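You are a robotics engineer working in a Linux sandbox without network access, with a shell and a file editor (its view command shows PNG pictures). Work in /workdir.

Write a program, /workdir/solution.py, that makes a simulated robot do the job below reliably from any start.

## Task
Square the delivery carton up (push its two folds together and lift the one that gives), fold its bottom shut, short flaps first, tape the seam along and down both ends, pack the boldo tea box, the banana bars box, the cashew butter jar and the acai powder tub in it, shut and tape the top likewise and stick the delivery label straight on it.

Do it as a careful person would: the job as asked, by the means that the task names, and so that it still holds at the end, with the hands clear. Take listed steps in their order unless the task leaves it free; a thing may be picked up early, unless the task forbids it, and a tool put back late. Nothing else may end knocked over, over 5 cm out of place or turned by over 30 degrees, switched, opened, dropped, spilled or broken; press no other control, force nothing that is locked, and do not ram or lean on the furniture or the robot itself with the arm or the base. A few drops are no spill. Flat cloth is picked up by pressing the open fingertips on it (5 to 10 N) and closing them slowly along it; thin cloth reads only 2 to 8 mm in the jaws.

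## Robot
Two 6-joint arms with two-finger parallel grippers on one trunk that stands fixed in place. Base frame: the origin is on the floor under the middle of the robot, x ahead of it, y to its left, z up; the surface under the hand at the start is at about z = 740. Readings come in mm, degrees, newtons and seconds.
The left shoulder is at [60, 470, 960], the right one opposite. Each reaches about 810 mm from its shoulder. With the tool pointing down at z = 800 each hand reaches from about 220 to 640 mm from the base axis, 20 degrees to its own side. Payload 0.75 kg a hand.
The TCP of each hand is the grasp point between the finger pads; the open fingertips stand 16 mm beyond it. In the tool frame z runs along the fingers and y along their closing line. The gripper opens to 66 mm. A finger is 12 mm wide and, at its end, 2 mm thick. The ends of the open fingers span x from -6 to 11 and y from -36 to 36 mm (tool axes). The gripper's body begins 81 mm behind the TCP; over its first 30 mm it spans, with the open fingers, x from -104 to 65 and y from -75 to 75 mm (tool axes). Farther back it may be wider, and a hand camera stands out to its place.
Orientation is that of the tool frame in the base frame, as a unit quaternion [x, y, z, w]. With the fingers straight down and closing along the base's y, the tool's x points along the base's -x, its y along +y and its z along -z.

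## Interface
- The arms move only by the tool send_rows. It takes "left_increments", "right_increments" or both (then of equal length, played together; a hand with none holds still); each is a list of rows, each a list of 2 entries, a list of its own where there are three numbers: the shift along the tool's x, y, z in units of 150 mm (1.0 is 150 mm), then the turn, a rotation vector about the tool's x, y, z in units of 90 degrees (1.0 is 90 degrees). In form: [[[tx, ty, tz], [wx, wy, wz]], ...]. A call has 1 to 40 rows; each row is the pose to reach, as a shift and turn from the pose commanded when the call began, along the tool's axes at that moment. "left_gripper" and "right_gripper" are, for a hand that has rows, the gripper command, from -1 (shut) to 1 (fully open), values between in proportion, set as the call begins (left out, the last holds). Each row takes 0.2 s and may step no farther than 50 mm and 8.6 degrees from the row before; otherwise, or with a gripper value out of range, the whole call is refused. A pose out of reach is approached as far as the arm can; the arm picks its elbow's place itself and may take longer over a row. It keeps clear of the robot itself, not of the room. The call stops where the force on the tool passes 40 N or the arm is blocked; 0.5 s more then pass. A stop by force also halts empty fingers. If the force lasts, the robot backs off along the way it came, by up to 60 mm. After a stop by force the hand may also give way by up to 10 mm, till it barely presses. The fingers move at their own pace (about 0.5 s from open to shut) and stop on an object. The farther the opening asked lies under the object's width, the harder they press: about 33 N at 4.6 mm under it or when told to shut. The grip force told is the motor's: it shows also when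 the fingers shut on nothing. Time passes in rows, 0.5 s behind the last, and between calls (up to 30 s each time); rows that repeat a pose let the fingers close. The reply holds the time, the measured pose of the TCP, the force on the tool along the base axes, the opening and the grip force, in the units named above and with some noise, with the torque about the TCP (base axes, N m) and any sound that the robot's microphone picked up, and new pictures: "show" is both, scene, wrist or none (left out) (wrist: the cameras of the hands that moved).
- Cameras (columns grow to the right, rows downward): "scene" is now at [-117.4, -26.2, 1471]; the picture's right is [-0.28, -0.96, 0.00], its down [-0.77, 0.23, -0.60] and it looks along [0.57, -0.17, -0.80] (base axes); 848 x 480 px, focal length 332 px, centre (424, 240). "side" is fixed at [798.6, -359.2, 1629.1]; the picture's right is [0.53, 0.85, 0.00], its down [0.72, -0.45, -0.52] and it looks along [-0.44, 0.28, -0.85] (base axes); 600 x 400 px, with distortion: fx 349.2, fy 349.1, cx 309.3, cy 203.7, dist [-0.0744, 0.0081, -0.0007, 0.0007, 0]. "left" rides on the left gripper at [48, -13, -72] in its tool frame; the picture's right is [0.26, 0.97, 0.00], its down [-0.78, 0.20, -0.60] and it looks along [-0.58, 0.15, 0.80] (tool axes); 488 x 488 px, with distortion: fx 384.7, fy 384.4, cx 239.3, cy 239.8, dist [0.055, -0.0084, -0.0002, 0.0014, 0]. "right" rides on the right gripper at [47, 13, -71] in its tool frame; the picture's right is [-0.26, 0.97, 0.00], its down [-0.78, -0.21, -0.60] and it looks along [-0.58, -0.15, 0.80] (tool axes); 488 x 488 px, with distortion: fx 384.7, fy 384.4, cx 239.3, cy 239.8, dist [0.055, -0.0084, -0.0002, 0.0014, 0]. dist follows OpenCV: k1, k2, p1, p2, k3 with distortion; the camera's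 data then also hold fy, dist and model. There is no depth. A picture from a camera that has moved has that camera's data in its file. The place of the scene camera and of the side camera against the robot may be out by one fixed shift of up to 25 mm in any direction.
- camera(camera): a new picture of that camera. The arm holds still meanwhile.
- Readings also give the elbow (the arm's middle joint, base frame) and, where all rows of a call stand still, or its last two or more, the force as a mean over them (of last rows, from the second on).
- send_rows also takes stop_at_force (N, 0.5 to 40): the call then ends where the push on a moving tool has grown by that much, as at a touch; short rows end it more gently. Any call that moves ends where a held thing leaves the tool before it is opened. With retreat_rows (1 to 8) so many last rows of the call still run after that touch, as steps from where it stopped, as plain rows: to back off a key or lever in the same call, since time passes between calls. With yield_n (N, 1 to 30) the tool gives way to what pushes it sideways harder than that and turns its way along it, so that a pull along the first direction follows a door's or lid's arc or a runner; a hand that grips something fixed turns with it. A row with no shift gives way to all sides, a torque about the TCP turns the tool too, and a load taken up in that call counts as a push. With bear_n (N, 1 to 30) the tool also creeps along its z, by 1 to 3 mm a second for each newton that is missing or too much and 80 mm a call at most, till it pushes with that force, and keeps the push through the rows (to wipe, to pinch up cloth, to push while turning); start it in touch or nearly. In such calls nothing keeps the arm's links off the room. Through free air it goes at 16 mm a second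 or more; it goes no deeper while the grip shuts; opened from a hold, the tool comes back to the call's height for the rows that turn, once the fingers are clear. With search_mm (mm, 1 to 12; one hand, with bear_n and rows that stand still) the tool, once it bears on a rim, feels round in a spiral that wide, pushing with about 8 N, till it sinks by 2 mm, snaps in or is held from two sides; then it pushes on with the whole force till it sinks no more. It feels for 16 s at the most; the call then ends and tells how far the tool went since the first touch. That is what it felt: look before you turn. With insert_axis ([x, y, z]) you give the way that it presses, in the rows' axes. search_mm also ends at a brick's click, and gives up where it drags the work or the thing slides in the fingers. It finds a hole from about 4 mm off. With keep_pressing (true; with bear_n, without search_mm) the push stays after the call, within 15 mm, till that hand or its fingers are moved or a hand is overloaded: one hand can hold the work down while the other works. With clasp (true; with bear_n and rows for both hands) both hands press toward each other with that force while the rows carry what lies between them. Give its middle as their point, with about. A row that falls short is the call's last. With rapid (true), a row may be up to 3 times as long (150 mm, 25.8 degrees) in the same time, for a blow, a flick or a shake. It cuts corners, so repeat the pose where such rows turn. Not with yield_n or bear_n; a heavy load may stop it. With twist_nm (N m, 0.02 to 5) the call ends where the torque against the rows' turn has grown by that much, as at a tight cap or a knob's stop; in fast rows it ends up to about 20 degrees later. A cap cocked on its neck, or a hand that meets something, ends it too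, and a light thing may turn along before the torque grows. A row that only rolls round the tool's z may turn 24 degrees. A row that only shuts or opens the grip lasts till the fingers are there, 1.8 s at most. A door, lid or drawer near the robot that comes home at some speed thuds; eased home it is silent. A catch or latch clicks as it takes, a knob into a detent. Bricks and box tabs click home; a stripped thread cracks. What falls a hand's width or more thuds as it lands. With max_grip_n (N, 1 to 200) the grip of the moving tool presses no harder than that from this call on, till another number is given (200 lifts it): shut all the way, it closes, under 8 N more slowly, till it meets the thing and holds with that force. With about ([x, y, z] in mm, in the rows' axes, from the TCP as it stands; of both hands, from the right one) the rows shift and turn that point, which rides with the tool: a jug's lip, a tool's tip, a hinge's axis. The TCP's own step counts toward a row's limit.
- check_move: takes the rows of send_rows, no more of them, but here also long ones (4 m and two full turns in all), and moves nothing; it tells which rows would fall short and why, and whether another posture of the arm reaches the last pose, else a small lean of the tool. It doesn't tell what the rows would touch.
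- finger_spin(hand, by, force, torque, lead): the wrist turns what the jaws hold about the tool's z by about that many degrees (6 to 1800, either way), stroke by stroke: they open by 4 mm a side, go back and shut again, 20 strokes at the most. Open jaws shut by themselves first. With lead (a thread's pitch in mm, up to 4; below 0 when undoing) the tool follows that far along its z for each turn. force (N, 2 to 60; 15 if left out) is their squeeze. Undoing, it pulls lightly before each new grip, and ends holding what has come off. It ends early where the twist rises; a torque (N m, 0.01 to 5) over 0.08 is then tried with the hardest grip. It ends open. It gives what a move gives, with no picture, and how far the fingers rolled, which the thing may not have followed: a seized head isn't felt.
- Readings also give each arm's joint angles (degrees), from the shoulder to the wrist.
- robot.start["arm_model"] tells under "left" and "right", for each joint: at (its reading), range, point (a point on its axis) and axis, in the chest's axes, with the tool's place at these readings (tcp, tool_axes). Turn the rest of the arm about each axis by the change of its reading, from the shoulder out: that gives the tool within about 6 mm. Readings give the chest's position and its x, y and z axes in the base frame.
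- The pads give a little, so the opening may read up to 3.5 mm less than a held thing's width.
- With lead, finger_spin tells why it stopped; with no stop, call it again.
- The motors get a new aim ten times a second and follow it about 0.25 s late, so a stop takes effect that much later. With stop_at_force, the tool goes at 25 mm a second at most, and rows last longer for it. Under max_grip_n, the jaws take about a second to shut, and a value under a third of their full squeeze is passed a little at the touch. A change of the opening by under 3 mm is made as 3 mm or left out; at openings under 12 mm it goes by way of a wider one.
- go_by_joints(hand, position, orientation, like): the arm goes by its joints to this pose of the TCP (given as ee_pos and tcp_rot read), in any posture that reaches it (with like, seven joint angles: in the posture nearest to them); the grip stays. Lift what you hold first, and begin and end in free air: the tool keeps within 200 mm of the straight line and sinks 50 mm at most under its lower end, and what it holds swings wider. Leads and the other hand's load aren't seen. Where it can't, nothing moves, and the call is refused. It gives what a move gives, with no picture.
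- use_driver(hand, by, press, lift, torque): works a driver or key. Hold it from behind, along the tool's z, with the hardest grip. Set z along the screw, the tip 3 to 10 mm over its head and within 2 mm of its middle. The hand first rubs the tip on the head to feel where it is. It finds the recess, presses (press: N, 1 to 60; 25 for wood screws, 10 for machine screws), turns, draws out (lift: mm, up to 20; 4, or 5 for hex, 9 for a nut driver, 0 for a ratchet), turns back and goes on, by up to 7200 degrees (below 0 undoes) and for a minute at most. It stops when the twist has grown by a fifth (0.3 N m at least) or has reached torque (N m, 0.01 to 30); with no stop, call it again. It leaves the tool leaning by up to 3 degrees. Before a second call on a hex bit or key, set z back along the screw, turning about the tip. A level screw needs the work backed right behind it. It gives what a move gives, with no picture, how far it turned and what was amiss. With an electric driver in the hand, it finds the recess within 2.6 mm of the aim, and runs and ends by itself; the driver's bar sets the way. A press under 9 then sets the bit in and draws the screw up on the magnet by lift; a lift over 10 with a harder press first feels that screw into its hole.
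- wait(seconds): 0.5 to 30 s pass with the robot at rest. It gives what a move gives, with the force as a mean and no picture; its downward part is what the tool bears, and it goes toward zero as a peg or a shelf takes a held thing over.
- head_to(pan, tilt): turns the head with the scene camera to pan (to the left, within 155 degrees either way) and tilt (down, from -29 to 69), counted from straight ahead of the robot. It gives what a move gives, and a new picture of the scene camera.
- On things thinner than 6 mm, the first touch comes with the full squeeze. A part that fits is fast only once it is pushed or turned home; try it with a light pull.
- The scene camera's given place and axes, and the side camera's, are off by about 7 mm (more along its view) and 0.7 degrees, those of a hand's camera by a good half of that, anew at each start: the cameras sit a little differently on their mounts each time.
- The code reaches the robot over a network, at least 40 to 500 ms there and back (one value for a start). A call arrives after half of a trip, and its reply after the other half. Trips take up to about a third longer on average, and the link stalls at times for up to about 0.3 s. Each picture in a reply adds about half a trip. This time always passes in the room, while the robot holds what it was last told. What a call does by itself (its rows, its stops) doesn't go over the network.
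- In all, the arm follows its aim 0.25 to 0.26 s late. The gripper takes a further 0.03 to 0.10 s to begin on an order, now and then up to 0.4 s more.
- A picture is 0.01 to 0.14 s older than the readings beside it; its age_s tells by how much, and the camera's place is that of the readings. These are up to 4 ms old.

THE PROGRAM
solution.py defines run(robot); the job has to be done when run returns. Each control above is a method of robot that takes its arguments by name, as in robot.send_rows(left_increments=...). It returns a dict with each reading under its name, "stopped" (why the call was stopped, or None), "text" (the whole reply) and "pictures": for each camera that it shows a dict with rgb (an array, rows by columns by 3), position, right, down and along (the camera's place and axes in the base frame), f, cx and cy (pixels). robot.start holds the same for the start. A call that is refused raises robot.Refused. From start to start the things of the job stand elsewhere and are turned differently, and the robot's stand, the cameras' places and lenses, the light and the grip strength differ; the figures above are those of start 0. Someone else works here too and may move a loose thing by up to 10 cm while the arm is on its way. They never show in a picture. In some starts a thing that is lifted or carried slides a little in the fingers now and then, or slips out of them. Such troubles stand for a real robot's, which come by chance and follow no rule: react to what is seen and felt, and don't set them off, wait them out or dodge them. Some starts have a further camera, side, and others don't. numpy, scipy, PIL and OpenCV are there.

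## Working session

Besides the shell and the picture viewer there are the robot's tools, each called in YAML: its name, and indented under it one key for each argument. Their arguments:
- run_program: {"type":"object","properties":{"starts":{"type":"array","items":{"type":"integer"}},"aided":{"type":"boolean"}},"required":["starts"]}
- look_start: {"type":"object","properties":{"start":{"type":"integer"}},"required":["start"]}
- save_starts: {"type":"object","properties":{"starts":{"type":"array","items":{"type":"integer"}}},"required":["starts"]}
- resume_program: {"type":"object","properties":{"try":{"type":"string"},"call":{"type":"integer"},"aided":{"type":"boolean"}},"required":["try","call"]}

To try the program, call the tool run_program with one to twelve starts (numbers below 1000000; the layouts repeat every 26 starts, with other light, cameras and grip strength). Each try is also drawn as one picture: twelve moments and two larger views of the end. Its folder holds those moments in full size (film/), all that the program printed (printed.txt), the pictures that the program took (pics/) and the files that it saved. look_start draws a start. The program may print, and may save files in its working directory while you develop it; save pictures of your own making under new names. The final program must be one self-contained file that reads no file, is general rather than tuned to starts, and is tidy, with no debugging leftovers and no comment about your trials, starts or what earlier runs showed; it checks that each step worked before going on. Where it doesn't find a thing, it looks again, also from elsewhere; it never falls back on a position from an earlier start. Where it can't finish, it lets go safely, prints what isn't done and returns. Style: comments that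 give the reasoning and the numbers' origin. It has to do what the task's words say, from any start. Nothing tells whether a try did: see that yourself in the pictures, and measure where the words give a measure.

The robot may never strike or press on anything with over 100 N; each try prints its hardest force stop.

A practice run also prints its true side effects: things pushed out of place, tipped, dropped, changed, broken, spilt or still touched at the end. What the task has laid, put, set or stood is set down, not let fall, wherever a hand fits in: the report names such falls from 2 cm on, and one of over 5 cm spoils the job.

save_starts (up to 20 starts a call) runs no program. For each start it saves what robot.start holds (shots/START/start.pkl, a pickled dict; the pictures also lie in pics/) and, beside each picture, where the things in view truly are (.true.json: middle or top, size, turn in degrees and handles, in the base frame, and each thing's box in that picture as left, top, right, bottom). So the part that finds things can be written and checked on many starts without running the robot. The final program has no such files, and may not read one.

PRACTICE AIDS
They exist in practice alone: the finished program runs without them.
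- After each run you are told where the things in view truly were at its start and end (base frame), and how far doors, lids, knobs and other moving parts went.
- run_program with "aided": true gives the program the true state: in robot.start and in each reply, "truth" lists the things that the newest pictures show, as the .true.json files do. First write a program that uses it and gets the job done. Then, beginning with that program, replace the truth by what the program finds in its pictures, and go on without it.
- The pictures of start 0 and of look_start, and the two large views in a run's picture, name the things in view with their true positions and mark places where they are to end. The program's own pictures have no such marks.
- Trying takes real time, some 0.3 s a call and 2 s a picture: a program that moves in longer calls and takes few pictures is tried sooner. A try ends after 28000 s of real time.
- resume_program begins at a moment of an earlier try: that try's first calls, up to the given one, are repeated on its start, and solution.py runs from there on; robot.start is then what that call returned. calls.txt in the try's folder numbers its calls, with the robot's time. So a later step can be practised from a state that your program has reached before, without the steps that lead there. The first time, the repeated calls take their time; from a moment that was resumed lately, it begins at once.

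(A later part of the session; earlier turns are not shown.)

```bash
cd /workdir; W=140 N=6 ./sm 082
```

```text
--- 082_start11: 0 1 2 3 4 5 6 7 8 9 10 11 12  END #788 t1300 real 2551
--- 082_start14: 0 1 2 3 4 5 6 7 8 9 10 11 11 11 12  END #898 t1446 real 2977
11 #729   the tape did not take from end to end < tape:2168
11 #745   the tape gun has been moved < confirm < reach < take < take_gun < tape:2150
--- 082_start15: 0 1 1 1  END #189 t377 real 711
1 #105   the carton has been moved < confirm < drag < square:1922
1 #160   the carton is not where it should be < follow < square:1939
1 #160   the carton is not where it should be < follow < confirm < reach < square:1925
1 #160 PRINT Gave up, as the carton is not where it should be. Not done: square the carton up; stand it bottom up; shut the bottom; tape the
--- 082_start19: 0 1 2 3 4 5 6 6 6 7 8 8 8  END #644 t1022 real 2049
6 #379   the boldo tea box does not go in < pack:2232
6 #414   the boldo tea box does not go in < pack:2232
8 #566   a move was stopped: stopped in row 7 (right hand): the force on the tool passed its limit at 41 N (the readings are from after the 
8 #599   a move was stopped: stopped in row 7 (right hand): the force on the tool passed its limit at 40 N (the readings are from after the 
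8 #630   a move was stopped: stopped in row 7 (right hand): the force on the tool passed its limit at 42 N (the readings are from after the 
8 #642 PRINT Gave up, as a move was stopped: stopped in row 7 (right hand): the force on the tool passed its limit at 42 N (the readings are
--- 082_start20: 0 1 2 3 4 4 4 5 6 7 8 9 10 11 12  END #858 t1222 real 2494
4 #230   the tape gun has slipped in the fingers < check_grip < check_grip < tape:2153
4 #271   the tape gun has slipped in the fingers < check_grip < check_grip < tape:2153
--- 082_start3: 0 1 2 3 4 5 6 7 8 9 10 11 12  END #830 t1265 real 2513
--- 082_start7: 0 1 1 1  END #199 t452 real 822
1 #130   the carton is not where it should be < follow < drag < square:1922
1 #148   a move was stopped: stopped in row 10 (right hand): the force on the tool passed its limit at 40 N (the readings are from after the
1 #195   the carton lies askew < squaring_ways < square:1923
1 #195 PRINT Gave up, as the carton lies askew. Not done: square the carton up; stand it bottom up; shut the bottom; tape the bottom; turn t
--- 082_start8: 0 1 1 2 3 4 4 4  END #350 t592 real 1241
1 #68   a move was stopped: stopped in row 5 (left hand): the held thing left the tool; the commanded pose is now the measured one < lose_tr
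4 #345   the carton is not where it should be < follow < tape:2166
4 #345   the right hand has no room or reach for its next move < choose < choose < plan < steer < tape:2141
4 #345   the right hand has no room or reach for its next move < choose < choose < plan < steer < tape:2141
4 #345 PRINT Gave up, as the right hand has no room or reach for its next move. Not done: tape the bottom; turn the carton over; pack the bo
```

```bash
cd /workdir && wc -l src/*.py && ls runs | tail -12
```

```text
   240 src/10_geom.py
   197 src/20_rig.py
   276 src/25_room.py
   169 src/30_sight.py
   137 src/35_fit.py
    94 src/40_things.py
   379 src/45_ways.py
   241 src/50_bench.py
   588 src/60_job.py
  2321 total
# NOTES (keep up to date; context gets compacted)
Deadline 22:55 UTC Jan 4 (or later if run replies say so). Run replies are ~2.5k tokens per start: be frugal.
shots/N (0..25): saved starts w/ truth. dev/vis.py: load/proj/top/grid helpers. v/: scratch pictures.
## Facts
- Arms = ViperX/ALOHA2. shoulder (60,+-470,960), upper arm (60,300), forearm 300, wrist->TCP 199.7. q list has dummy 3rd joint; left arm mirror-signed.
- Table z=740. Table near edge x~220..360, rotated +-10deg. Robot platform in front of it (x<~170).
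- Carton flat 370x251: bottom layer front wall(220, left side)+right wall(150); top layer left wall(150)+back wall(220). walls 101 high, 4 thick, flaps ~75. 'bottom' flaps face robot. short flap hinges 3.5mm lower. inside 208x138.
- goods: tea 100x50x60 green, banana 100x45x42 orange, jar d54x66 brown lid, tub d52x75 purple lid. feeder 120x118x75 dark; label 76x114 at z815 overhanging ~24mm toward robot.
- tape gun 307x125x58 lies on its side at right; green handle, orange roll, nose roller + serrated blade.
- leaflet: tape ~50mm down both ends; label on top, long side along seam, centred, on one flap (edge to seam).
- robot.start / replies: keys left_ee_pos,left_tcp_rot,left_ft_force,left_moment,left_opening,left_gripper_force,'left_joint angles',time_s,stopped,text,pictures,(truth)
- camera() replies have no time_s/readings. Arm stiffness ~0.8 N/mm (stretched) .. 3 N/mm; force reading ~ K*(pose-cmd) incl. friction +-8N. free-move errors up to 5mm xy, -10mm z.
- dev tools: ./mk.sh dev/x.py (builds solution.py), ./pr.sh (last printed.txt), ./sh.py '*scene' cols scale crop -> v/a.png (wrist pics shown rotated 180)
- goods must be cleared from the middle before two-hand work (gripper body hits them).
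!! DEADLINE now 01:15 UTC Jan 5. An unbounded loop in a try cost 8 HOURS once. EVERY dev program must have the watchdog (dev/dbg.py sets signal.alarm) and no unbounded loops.
081_start0
081_start14
081_start19
081_start8
082_start11
082_start14
082_start15
082_start19
082_start20
082_start3
082_start7
082_start8
```

```bash
cd /workdir && cat src/60_job.py
```

```text
# ------------------------------------------------------------------- the job
# Where the carton stands (y, and the seam's yaw), from the arms' lengths: for
# folding and taping both hands reach it there, for packing the right one reaches
# down into it. It stands as near as x = 430, or as the table's edge allows.
FOLDING, PACKING, TURNED = (-135, -27), (-280, -27), (-220, 35)
NEAREST = 430.0
FIRMER = 0, 1.3, 2.6  # N more on a wall for each new go, where the tape does not take


class Job(Bench):
    def __init__(self, robot):
        super().__init__(robot)
        self.carton = Thing("carton", lying_carton, (-145, -35), (0,))
        self.gun = Thing("tape gun", gun_shape)
        self.feeder = Thing("label feeder", feeder_shape)
        self.label, self.hanging_label = Thing("label", label_shape), Thing("label in hand", hanging_label_shape)
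        self.leaflet = Thing("leaflet", leaflet_shape, (-45, 45))
        self.berths = {Good("boldo tea box", (100, 50, 60), "green", 12): Berth(20, 20, 13, 8, 16, -46, 16),
                       Good("banana bars box", (100, 45, 42), "yellow", 20): Berth(16, 20, 9, 12, 12, 36, 16),
                       Good("cashew butter jar", (54, 54, 66), "brown", 24, 25): Berth(17, 0, 22, 0, 0, -4, -37),
                       Good("acai powder tub", (52, 52, 75), "purple", 20, 24.4): Berth(22, 0, 22, 0, 0, -4, 37)}
        self.loose_goods = list(self.berths)
        self.labelled = False
        self.sprung = ()  # the angles that the standing carton's upper flaps take when they are let go

    # -- getting ready
    def survey(self):
        """Calibrate, and find everything."""
        views = self.calibrate()
        self.find_table(views[0])
        things = [self.carton, self.leaflet, self.gun, self.feeder, *self.loose_goods]
        for thing in things:
            thing.state = vec(0, 0, TABLE + GUN_HALF * (thing is self.gun), 0, *[FLAT] * len(thing.loose))
            if self.search(thing, views[0]):
                self.things.append(thing)
        self.find(*things)
        self.refit(self.carton, views, rise=8)
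        self.refit(self.carton, views, rise=8)
        self.top = self.carton.state[2]
        for thing in things[1:]:
            thing.state[2] += self.top - TABLE
            self.refit(thing, views, rise=2)

    def station(self, y, yaw, z=None):
        """A state for the standing carton, with a corner at most 10 mm over the table's edge."""
        corners = np.array([rot_z(yaw) @ vec(-END, side * SIDE, 0) for side in (-1, 1)])
        x = next((x for x in np.arange(NEAREST, 520, 5) if self.inside_table(corners + (x, y, 0)).min() > -10), 520)
        return vec(x, y, self.carton.state[2] if z is None else z, yaw)

    # -- moving goods about
    def shift(self, good, hand, spots, suits):
        """Set a good down at the first of some spots that is free and suits; tells whether there is one."""
        others = self.obstacles((good, "table"))
        spots = np.c_[spots, np.full(len(spots), good.state[2])]
        spots = spots[(self.inside_table(spots) > 45) & (gaps_to(spots + 8 * Z, others) > good.size[1] / 2 + 28)]

        def put_ways(grasp):
            held_at = atan2(grasp[1][1, 2], grasp[1][0, 2])
            for spot, yaw in itertools.product(spots, (0, -25, 25)):
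                state = np.r_[spot, bearing(hand, spot) + yaw - held_at]
                spheres = filling(good.at(state))
                if self.inside_table(spheres).min() > 27 and gap_between(spheres, others) > 25 and suits(state):
                    yield put_legs(compose((spot, rot_z(state[3])), grasp), good.depth + 25)

        for picks in shift_picks(good, hand):
            try:
                pick = self.choose(hand, picks, good, good.opening, (good,))
                ways = itertools.islice(put_ways(pick.legs["down"].poses[0]), 60)
                put = self.choose(hand, ways, None, good.opening, (good,), least=8)
            except Trouble:
                continue
            self.take(pick, good.size[1], good.squeeze, 0.1)
            self.set_down(put)
            self.find(good)
            return True
        return False

    def bring(self, good, hand, to, can_take):
        """One hand sets a good down where the other can take it."""
        spots = cells_round((420, 0), (200, 160), 20)
        return self.shift(good, hand, spots[np.argsort(np.linalg.norm(spots - SHOULDER[to][:2], axis=1))],
                          lambda state: good.allows(state, can_take))

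    def make_room(self, *swept, but=None):
        """Set the goods aside that stand within some spheres."""
        spheres = np.vstack(swept)
        spheres = spheres[spheres[:, 2] - spheres[:, 3] < self.top + 110]

        def aside(good, hand):
            side = np.sign(SHOULDER[hand][1])
            spots = cells_round((420, 280 if hand == "left" else -800), (200, 260), 20)
            spots = spots[gaps_to(np.c_[spots, np.full(len(spots), self.top + 30)], self.gun.parts) > 110]
            return self.shift(good, hand, spots[np.argsort(np.linalg.norm(spots - (420, 480 * side), axis=1))],
                              lambda state: gap_between(spheres, good.at(state)) > 30
                              and (hand == "left" or good.allows(state, lambda: self.packing_pick(good, 10))))

        def across(good, hand):
            return self.bring(good, hand, "left", lambda: self.choose(
                "left", pick_ways(good, "left", 45, 24), good, WIDE, (good,), least=8))
        for _ in range(8):
            goods = [good for good in self.loose_goods
                     if good is not but and len(spheres) and gap_between(spheres, good.parts) < 14]
            if not goods:
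                return
            self.park(*HANDS)
            goods.sort(key=lambda good: -good.state[1])
            if not any(move(good, hand) for move, hand in ((aside, "left"), (aside, "right"), (across, "right")) for good in goods):
                break
        raise Trouble("the goods leave no room to work")

    def plan(self, hand, ways, thing=None, opening=None, skip=(), **limits):
        """Choose a way, if need be one from which goods have to be set aside first."""
        ways = list(ways)
        try:
            return self.choose(hand, ways, thing, opening, skip, **limits)
        except Trouble:
            return self.choose(hand, ways, thing, opening, (*skip, *self.loose_goods), **limits)

    # -- squaring up
    def squaring_ways(self, least=3):
        """Both hands' ways to open the carton where it lies, and the room that this and standing it up take."""
        carton, skip = self.carton, (self.carton, "table", *HANDS)
        if abs(carton.state[3] + 90) > 19:
            raise Trouble("the carton lies askew")
        left = self.plan("left", flat_left_ways(), carton, 0, skip, least=least)
        right = self.plan("right", flat_right_ways(), carton, 50, skip, least=least)
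        _, _, swept = self.tip_up_way(np.r_[carton.state[:4], 90], least)
        return left, right, np.vstack([self.swept(left), self.swept(right), swept])

    def drag(self):
        """Pull the flat carton toward a place where both hands reach its folds."""
        carton, start = self.carton, self.carton.state
        fixed = self.obstacles((carton, "table", *self.loose_goods))
        room = min(10, gap_between(filling(carton.parts), fixed) - 3)
        for y, yaw, ahead in options((-160, -135, -190, -110, -215, -85), (-90, -83, -97, -76, -104), (0, -20, 20, -35)):
            x = max(NEAREST + 10, NEAREST + 105 - self.inside_table(vec(NEAREST, y - 40))) + ahead
            goal = vec(x, y, start[2], yaw, FLAT)
            there = gap_between(filling(carton.at(goal)), fixed) > 10 and carton.allows(goal, lambda: self.squaring_ways(9))
            if not there:
                continue
            pulls = {x: pulled(start, goal, x) for x in range(-75, 230, 15)}
            for x in sorted(pulls, key=lambda x: abs(pulls[x][-1][3] - goal[3])):
                swept = np.vstack([filling(carton.at(state)) for state in pulls[x][1:]])
                way = possible(self.plan, "right", pull_ways(pulls[x], x), None, 0, (carton, "table"))
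                if way and gap_between(swept, fixed) > room:
                    self.make_room(swept, self.swept(way), there[2])
                    self.travel(way)
                    self.confirm(carton)
                    self.do("slide away", way)
                    carton.state = pulls[x][-1]
                    self.park("right")
                    return self.follow(carton, 60)
        raise Trouble("there is no place to square the carton up")

    def fingertip(self, hand):
        """Where the end of a hand's lower finger is."""
        p, R = self.pose(hand)
        return p + TIP * R[:, 2] - (self.opening(hand) / 2 + 1) * np.sign(R[2, 1]) * R[:, 1]

    def span(self):
        return norm(self.fingertip("left") - self.fingertip("right"))

    def meet_fold(self, right, height):
        """Bring the right fingertip to the fold; the soft joints miss alike each time, so a second go makes up for it."""
        for _ in range(4):
            self.do("level meet", right)
            low = height - self.fingertip("right")[2]
            if abs(low) < 1.3:
                return
            right.offset = right.offset + 0.8 * low * Z

    def break_open(self, left, right):
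        """Push the folds together and begin to lift the right one; tells whether it gave."""
        self.do("squeeze", left, right)
        before = self.span()
        for push in ("start", "harder", "hardest"):
            if self.span() < LONG + SHORT - 12:
                break
            self.do(push, left, right)
            if 3 < before - self.span() < 18:  # at 24 degrees the folds are 8 mm nearer
                return True
        return False

    def square(self):
        """Open the flat carton; then take its walls past square so that they stay."""
        carton = self.carton
        for _ in range(5):
            if not possible(self.squaring_ways):
                self.drag()
        left, right, swept = self.squaring_ways()
        self.make_room(swept)
        self.reach(left, right)
        self.do("touch", left, right)
        table = self.fingertip("right")[2]
        right.offset = (table - self.top + 1) * Z
        self.do("meet", left)
        self.meet_fold(right, table + 9)  # the crease's height; 4 mm lower the finger slides under
        if not self.break_open(left, right):
            self.do("meet over", left, right)
            raise Trouble("the flat carton does not open")
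        self.do("rise stand", left, right)
        self.do("hold", right)
        self.do("away", left)
        carton.state[4], carton.loose = 85, (6,)
        self.park("left")
        self.follow(carton, 16)
        right.offset = (table - self.top - 1.5) * Z
        self.do("past", right)
        self.call("wait", seconds=10)  # the creases set in about that time
        self.do("back ease away", right)
        carton.state[4] = 87
        self.follow(carton, 16)
        if abs(carton.state[4] - 90) > 14:
            raise Trouble("the carton does not stay square")

    def tip_up_way(self, state, least=0):
        goal = self.station(*FOLDING, self.top + FLAP + HIGH)
        path = tip_up_path(state, goal)
        way = self.plan("right", tip_up_ways(path, state[4]), None, 40, (self.carton, "left"), least=least)
        return goal, way, np.vstack([self.swept(way), *(filling(placed(carton_parts((0,) * 4, 0, 90), pose)) for pose in path)])

    def stand_up(self):
        """Stand the carton bottom up where it is to be folded."""
        carton = self.carton
        if carton.shape is lying_carton:
            goal, way, swept = self.tip_up_way(carton.state)
            self.make_room(swept)
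            self.travel(way)
            self.confirm(carton)
            self.pinch(way)
            self.do("lift", way)
            self.check_pinch("right")
            carton.shape, carton.yaws, carton.loose = standing_carton, (-100, 80), (5, 5, 5, 5, 0)
            carton.state, self.sprung = np.r_[goal, np.zeros(5)], (0,) * 4
            self.do("carry down", way)
            self.grip(right=40)
            self.do("away", way)
        self.follow(carton, 32)

    def check_pinch(self, hand):
        if not 1 < self.opening(hand) < 9:
            raise Trouble("the fingers do not hold the flap")

    def pinch(self, way):
        self.do("pinch", way)
        self.grip(rows=4, **{way.hand: 0})
        self.check_pinch(way.hand)

    def steer(self, y, yaw, within=18):
        """Slide the standing carton to a station, unless it is within so many mm of it and a third as many degrees."""
        carton, goal = self.carton, self.station(y, yaw)
        for _ in range(3):
            off = goal - carton.state[:4]
            if norm(off[:2]) < within and abs(off[3]) < within / 3:
                return
            states = np.linspace(carton.state, np.r_[goal, carton.state[4:]], 5)
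            path = [(state[:3], rot_z(state[3])) for state in states]
            folded = self.sprung[RIGHT] > 0
            depth = 40 if self.loose_goods else 64  # the full carton would bend a flap that is held far from its crease
            way = self.plan("right", shove_ways(path) if folded else steer_ways(path, depth), None, WIDE if folded else 36, (carton,))
            self.make_room(self.swept(way), *(filling(carton.at(state)) for state in states))
            self.travel(way)
            self.confirm(carton)
            if not folded:
                self.pinch(way)
            self.do("slide", way)
            self.grip(right=way.opening)
            self.do("away", way)
            carton.state = states[-1]
            self.follow(carton, 60)

    # -- shutting an end
    def see_flaps(self, *expected):
        self.carton.state[4:8] = expected
        self.follow(self.carton, 20)

    def fold_short_flaps(self):
        """Fold both short flaps, and the left long one far enough to keep them down; gives the right hand's way that holds them."""
        carton = self.carton
        self.steer(*FOLDING)
        near = self.plan("left", fold_near_ways(), carton, 36, (NEAR, "right"))
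        far = self.plan("right", fold_far_ways(), carton, 44, (FAR, NEAR, "left"), least=-3)
        self.make_room(self.swept(near), self.swept(far))
        self.reach(near, far)
        self.do("near", near, far)
        self.settle(*HANDS)
        self.do("tip lean flat", near, far)
        self.sprung = 54, 0, 52, 0
        self.do("away", far)
        self.see_flaps(54, 0, 94, 0)
        hold = self.choose("right", hold_shorts_ways(), carton, WIDE, (FAR, NEAR), least=-3)
        self.move(dict(right=hold.poses("over")), 25, dict(right=WIDE))
        self.settle("right")
        self.do("press hold", hold)
        self.do("away", near)
        self.see_flaps(90, 0, 90, 0)
        pinch = self.choose("left", break_left_ways(), carton, 30, (carton,))
        self.travel(pinch)
        self.pinch(pinch)
        self.do("turn back", pinch)
        self.sprung = 85, 35, 85, 0
        self.grip(left=30)
        self.do("away", pinch)
        self.see_flaps(90, 35, 90, 0)
        return hold

    def shut(self):
        """Fold the upper end's flaps in, the short ones first. The long ones spring half open again, but keep those down."""
        carton = self.carton
        hold = None if self.sprung[LEFT] else self.fold_short_flaps()
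        if not self.sprung[RIGHT]:
            left = self.choose("left", fold_left_ways(), carton, WIDE, (carton,))
            self.travel(left)
            self.do("down near", left)
            self.sprung = 88, 52, 88, 0
            if hold:
                self.do("away", hold)
            self.see_flaps(90, 90, 90, 0)
            right = self.choose("right", fold_right_ways(), carton, 36, (carton,))
            self.travel(right)
            self.do("near", right)
            self.settle("right")
            self.do("tip lean flat", left, right)
            self.sprung = 88, 52, 88, 52
            self.call("wait", seconds=4)
            self.do("away", left, right)
        self.park(*HANDS)
        self.see_flaps(*self.sprung)
        views = self.look("scene")
        for side in SIDES:
            self.scan(carton, views, 4 + side, (self.sprung[side], 0))
        if 0 in carton.state[4:8]:
            self.sprung = self.sprung[FAR], carton.state[4 + LEFT], self.sprung[NEAR], carton.state[4 + RIGHT]
            raise Trouble("a flap still stands up")

    # -- taping
    def gun_lifts(self):
        """The lifts that keep the gun clear of other things, and the elbow bent under its weight."""
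        gun, others = self.gun, self.obstacles((self.gun, "table"))
        room = min(10, gap_between(filling(gun.parts), others) - 3)
        for lift in gun_lifts(unit((SHOULDER["right"] - gun.state[:3]) * (1, 1, 0)) @ gun.pose[1]):
            poses = [compose(gun.pose, pose) for pose in lift[1:]]
            swept = np.vstack([filling(placed(gun_shape(), compose(pose, inverse(GUN_GRASP)))) for pose in poses])
            if max(stretch("right", pose) for pose in poses) < 545 and gap_between(swept, others) > room:
                yield lift

    def take_gun(self):
        ways = (dict(over=leg(shifted(lift[0], 75 * Z)), down=leg(lift[0], pace=20), up=leg(*lift[1:], pace=16))
                for lift in self.gun_lifts())
        self.take(self.choose("right", ways, self.gun, 45, (self.gun, "table")), HANDLE, 200, GUN_KG)
        self.held["right"] = self.gun, inverse(GUN_GRASP)

    def put_gun_back(self):
        ways = (dict(over=leg(lift[-1]), down=leg(*lift[-2::-1], pace=14), up=leg(shifted(lift[0], 75 * Z), pace=25))
                for lift in self.gun_lifts())
        self.set_down(self.choose("right", ways, self.gun, 45, ("table",), least=0))

    def roll(self, names, firmer=0):
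        """Go along legs of the taping; tells whether tape came off the roll, which is heard about once a second."""
        before = len(self.heard)
        for name in names.split():
            pried = 3.3 * max(0, self.opening("right") - HANDLE)  # the jaws part by 0.3 mm a degree
            self.do(name, Way("right", tape_legs(self.held["right"][1], self.carton.state[2], firmer, pried), self.carton))
        return "rip" in self.heard[before:]

    def gun_has_slid(self, by):
        self.held["right"] = self.gun, compose(self.held["right"][1], (by * X, np.eye(3)))

    def tape_far_end(self):
        """Start the strip on the far wall and bring it onto the seam; tells whether it took."""
        self.roll("behind")
        self.settle("right")
        firmer = next((firmer for firmer in FIRMER if self.roll("stick", firmer)), None)
        self.heard = []
        self.roll("climb ease", firmer or 0)
        for _ in range(3):
            self.roll("mount")
            if norm(self.miss("right")[:2]) < 6:
                break
            self.gun_has_slid(7)  # it has caught on the edge, so it hangs lower than was thought
        return self.roll("begin") and firmer is not None

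    def tape_seam(self):
        """Run on to the near edge. The height of the hand meanwhile shows whether the gun has slid in the jaws."""
        self.roll("run")
        p, R = compose(self.pose("right"), self.held["right"][1])
        high = (p + R @ ROLLER)[2] - (self.carton.state[2] + BOARD + ROLLER_R)
        self.gun_has_slid(high if abs(high) > 4 else 0)
        self.roll("edge dip")

    def tape_near_end(self):
        """Run the strip down the near wall and cut it; tells whether it came there unbroken and took."""
        self.roll("dismount")
        for firmer in FIRMER:
            took = self.roll("lean upper", firmer) and "snap" not in self.heard and self.roll("lower", firmer)
            if took or "snap" in self.heard:
                break
        self.heard = []
        for cut in range(5):
            if "snap" not in self.heard:
                self.roll(f"cut{cut}")
        self.roll("away")
        return took

    def tape(self):
        """Hold the long flaps down and run one strip from the far wall over the seam down the near wall."""
        carton = self.carton
        self.steer(*FOLDING, 30)
        hold = self.plan("left", hold_shut_ways(), carton, WIDE, (carton, "right"))
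        self.park("right")
        self.reach(hold)
        self.do("near press", hold)
        if self.miss("left")[2] > 8:
            raise Trouble("the flaps do not shut")
        self.see_flaps(90, 90, 90, 90)
        self.find(self.gun)
        self.take_gun()
        legs = tape_legs(inverse(GUN_GRASP), carton.state[2])
        self.travel(self.choose("right", [legs], carton, None, (carton, "left", "stand"), least=-10))
        self.check_grip("right", vec(3, 1, 3, 1, 4, 1), "scene", "left")
        far = self.tape_far_end()
        self.do("away", hold)  # from here on the roller keeps the flaps down
        self.park("left")
        self.tape_seam()
        self.sprung = (90,) * 4
        down = self.choose("left", hold_down_ways(), carton, WIDE, (carton,))
        self.travel(down)
        self.do("press", down)
        near = self.tape_near_end()
        self.do("away", down)
        self.park("left")
        self.put_gun_back()
        self.follow(carton)
        if not (far and near):
            raise Trouble("the tape did not take from end to end")

    # -- packing
    def turn_over(self):
        """Clasp the carton between both hands and turn it onto its bottom."""
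        carton = self.carton
        if carton.state[8]:
            return self.follow(carton, 40)
        self.steer(*FOLDING, 30)
        skip = (carton, *HANDS)
        for y, yaw, sense in options((0, -40, 40, -80, 80), (0, 15, -15, 30), (1, -1)):
            goal = self.station(TURNED[0] + y, TURNED[1] + yaw, self.top + BOARD + HIGH)
            path = turn_over_path(carton, goal, sense)
            swept = np.vstack([filling(placed(carton_parts((90,) * 4, 0, 90), pose)) for _, pose in path])
            try:
                if gap_between(swept, self.obstacles((carton, "table", *self.loose_goods))) > 10:
                    ways = [self.plan(hand, clasp_ways(path, hand), None, WIDE, skip) for hand in HANDS]
                    break
            except Trouble:
                pass
        else:
            raise Trouble("the hands have no room to turn the carton over")
        self.make_room(swept, *map(self.swept, ways))
        self.travel(*ways)
        self.confirm(carton)
        self.settle(*HANDS)
        self.do("meet", *ways)
        left, right = (way.poses("turn") for way in ways)
        for first, last, pace in ((0, 1, 8), (1, 2, 8), (2, 4, 25), (4, 6, 25), (6, 9, 25), (9, 10, 25), (10, 11, 6)):
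            clasp = 14 * unit(right[last - 1][0] - left[last - 1][0])
            self.move(dict(left=left[first:last], right=right[first:last]), pace, push=dict(left=clasp, right=-clasp))
        self.do("away", *ways)
        carton.state, self.sprung = np.r_[goal, 0, 0, 0, 0, 90], (0,) * 4
        self.park(*HANDS)
        self.follow(carton, 40)

    def packing_pick(self, good, least=4):
        berth = self.berths[good]
        return self.choose("right", pick_ways(good, "right", berth.lean, berth.depth, berth.ahead, (-90,)),
                           good, good.opening, (good, "left"), least=least)

    def pack(self, good):
        """The right hand lowers a good into the carton; the left one first brings it within its reach."""
        carton, berth = self.carton, self.berths[good]
        if good not in self.loose_goods:
            return
        self.steer(*PACKING)
        for _ in range(3):
            if not possible(self.packing_pick, good):
                self.park("right")
                if not self.bring(good, "left", "right", lambda: self.packing_pick(good, 10)):
                    way = self.plan("left", itertools.chain(*shift_picks(good, "left")), good, good.opening, (good,))
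                    self.make_room(self.swept(way), but=good)
        self.take(self.packing_pick(good), good.size[1] - 2, good.squeeze, 0.1)
        end = compose(berth_pose(good, berth), tip_at(vec(berth.ahead, 0, good.size[2] - berth.depth), leaning(X, berth.lean, -90)))
        legs = dict(over=leg(shifted(end, 198 * Z)), near=leg(shifted(end, 80 * Z), pace=25), down=leg(end, pace=12),
                    up=leg(shifted(end, 50 * Z), pace=15), away=leg(shifted(end, 170 * Z), pace=35))
        way = self.choose("right", [legs], carton, None, (carton,))
        self.reach(way)
        self.do("near", way)
        self.settle("right")
        self.do("down", way)
        if self.miss("right")[2] > 10:
            self.do("up away", way)
            raise Trouble(f"the {good.name} does not go in")
        self.let_go("right", good.size[1] + 10)
        self.things.remove(good)
        self.loose_goods.remove(good)
        self.do("up away", way)
        self.follow(carton, hands=("right",))

    # -- the label
    def take_label(self):
        """Pinch the label's end and lift it off the feeder."""
        label = self.label
        self.park(*HANDS)
        self.follow(self.feeder, STRAY)
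        label.state = np.r_[compose(self.feeder.pose, (LABEL_AT, np.eye(3)))[0], self.feeder.state[3]]
        self.follow(label, 50)

        def picking():
            return self.choose("left", label_pick_ways(), label, 24, (self.feeder,))
        self.steer(*FOLDING, 60)
        if not possible(picking):
            self.steer(FOLDING[0] - 45, FOLDING[1])
            self.park("right")
        pick = picking()
        self.reach(pick)
        self.do("down", pick)
        self.grip(left=0)
        self.do("up", pick)
        self.held["left"] = self.hanging_label, inverse(pick.legs["down"].poses[0])

    def stick_label(self):
        """The left hand lays the label on; the right one holds it while the left peels its fingers off, and presses it on."""
        carton, label, lay = self.carton, self.label, None
        if not self.labelled:
            if "left" not in self.held:
                self.take_label()
            lay = self.choose("left", label_lay_ways(self.held["left"][1][1].T), carton, None, (carton,))
            self.reach(lay)
            if paint(self.look("scene")[0], placed(self.load("left"), self.pose("left")))[0] < 0.25:
                del self.held["left"]
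                raise Trouble("the label has not come along")
            self.do("lay", lay)
            del self.held["left"]
            self.labelled = True
        press = self.choose("right", label_press_ways(), carton, 46, (carton, "left"))
        self.travel(press)
        self.do("press", press)
        if lay:
            self.grip(left=14)
            self.do("peel away", lay)
            self.park("left")
        self.do(" ".join(list(press.legs)[2:]), press)
        self.park(*HANDS)
        self.follow(carton, 40)
        label.state = np.r_[compose(carton.pose, (LABEL_PLACE + BOARD * Z, np.eye(3)))[0], carton.state[3]]
        self.follow(label, 30)
        if abs(label.state[3] - carton.state[3]) > 8:
            raise Trouble("the label is not straight")

    def recover(self):
        """Get the hands free and clear, and see afresh where everything is."""
        self.withdraw()
        for hand, (thing, _) in list(self.held.items()):
            if thing is self.gun:
                self.put_gun_back()
            elif thing in self.berths:
                self.put_back(hand, WIDE)
        self.carton.state[4:4 + len(self.sprung)] = self.sprung
        possible(self.find, *self.things)  # what is not found now fails the step that needs it

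    def stages(self):
        packing = [(f"pack the {good.name}", lambda good=good: self.pack(good)) for good in self.berths]
        return [("find the things", self.survey), ("square the carton up", self.square), ("stand it bottom up", self.stand_up),
                ("shut the bottom", self.shut), ("tape the bottom", self.tape), ("turn the carton over", self.turn_over),
                *packing, ("shut the top", self.shut), ("tape the top", self.tape), ("stick the label on", self.stick_label)]


def run(robot):
    job = Job(robot)
    stages, troubles = job.stages(), []
    while stages and len(troubles) < 3:
        try:
            if troubles:
                job.recover()
            stages[0][1]()
            stages, troubles = stages[1:], []
        except Trouble as why:
            troubles.append(why)
    if stages:
        possible(job.recover)
        print(f"Gave up, as {troubles[-1]}. Not done: " + "; ".join(name for name, _ in stages) + ".")
```

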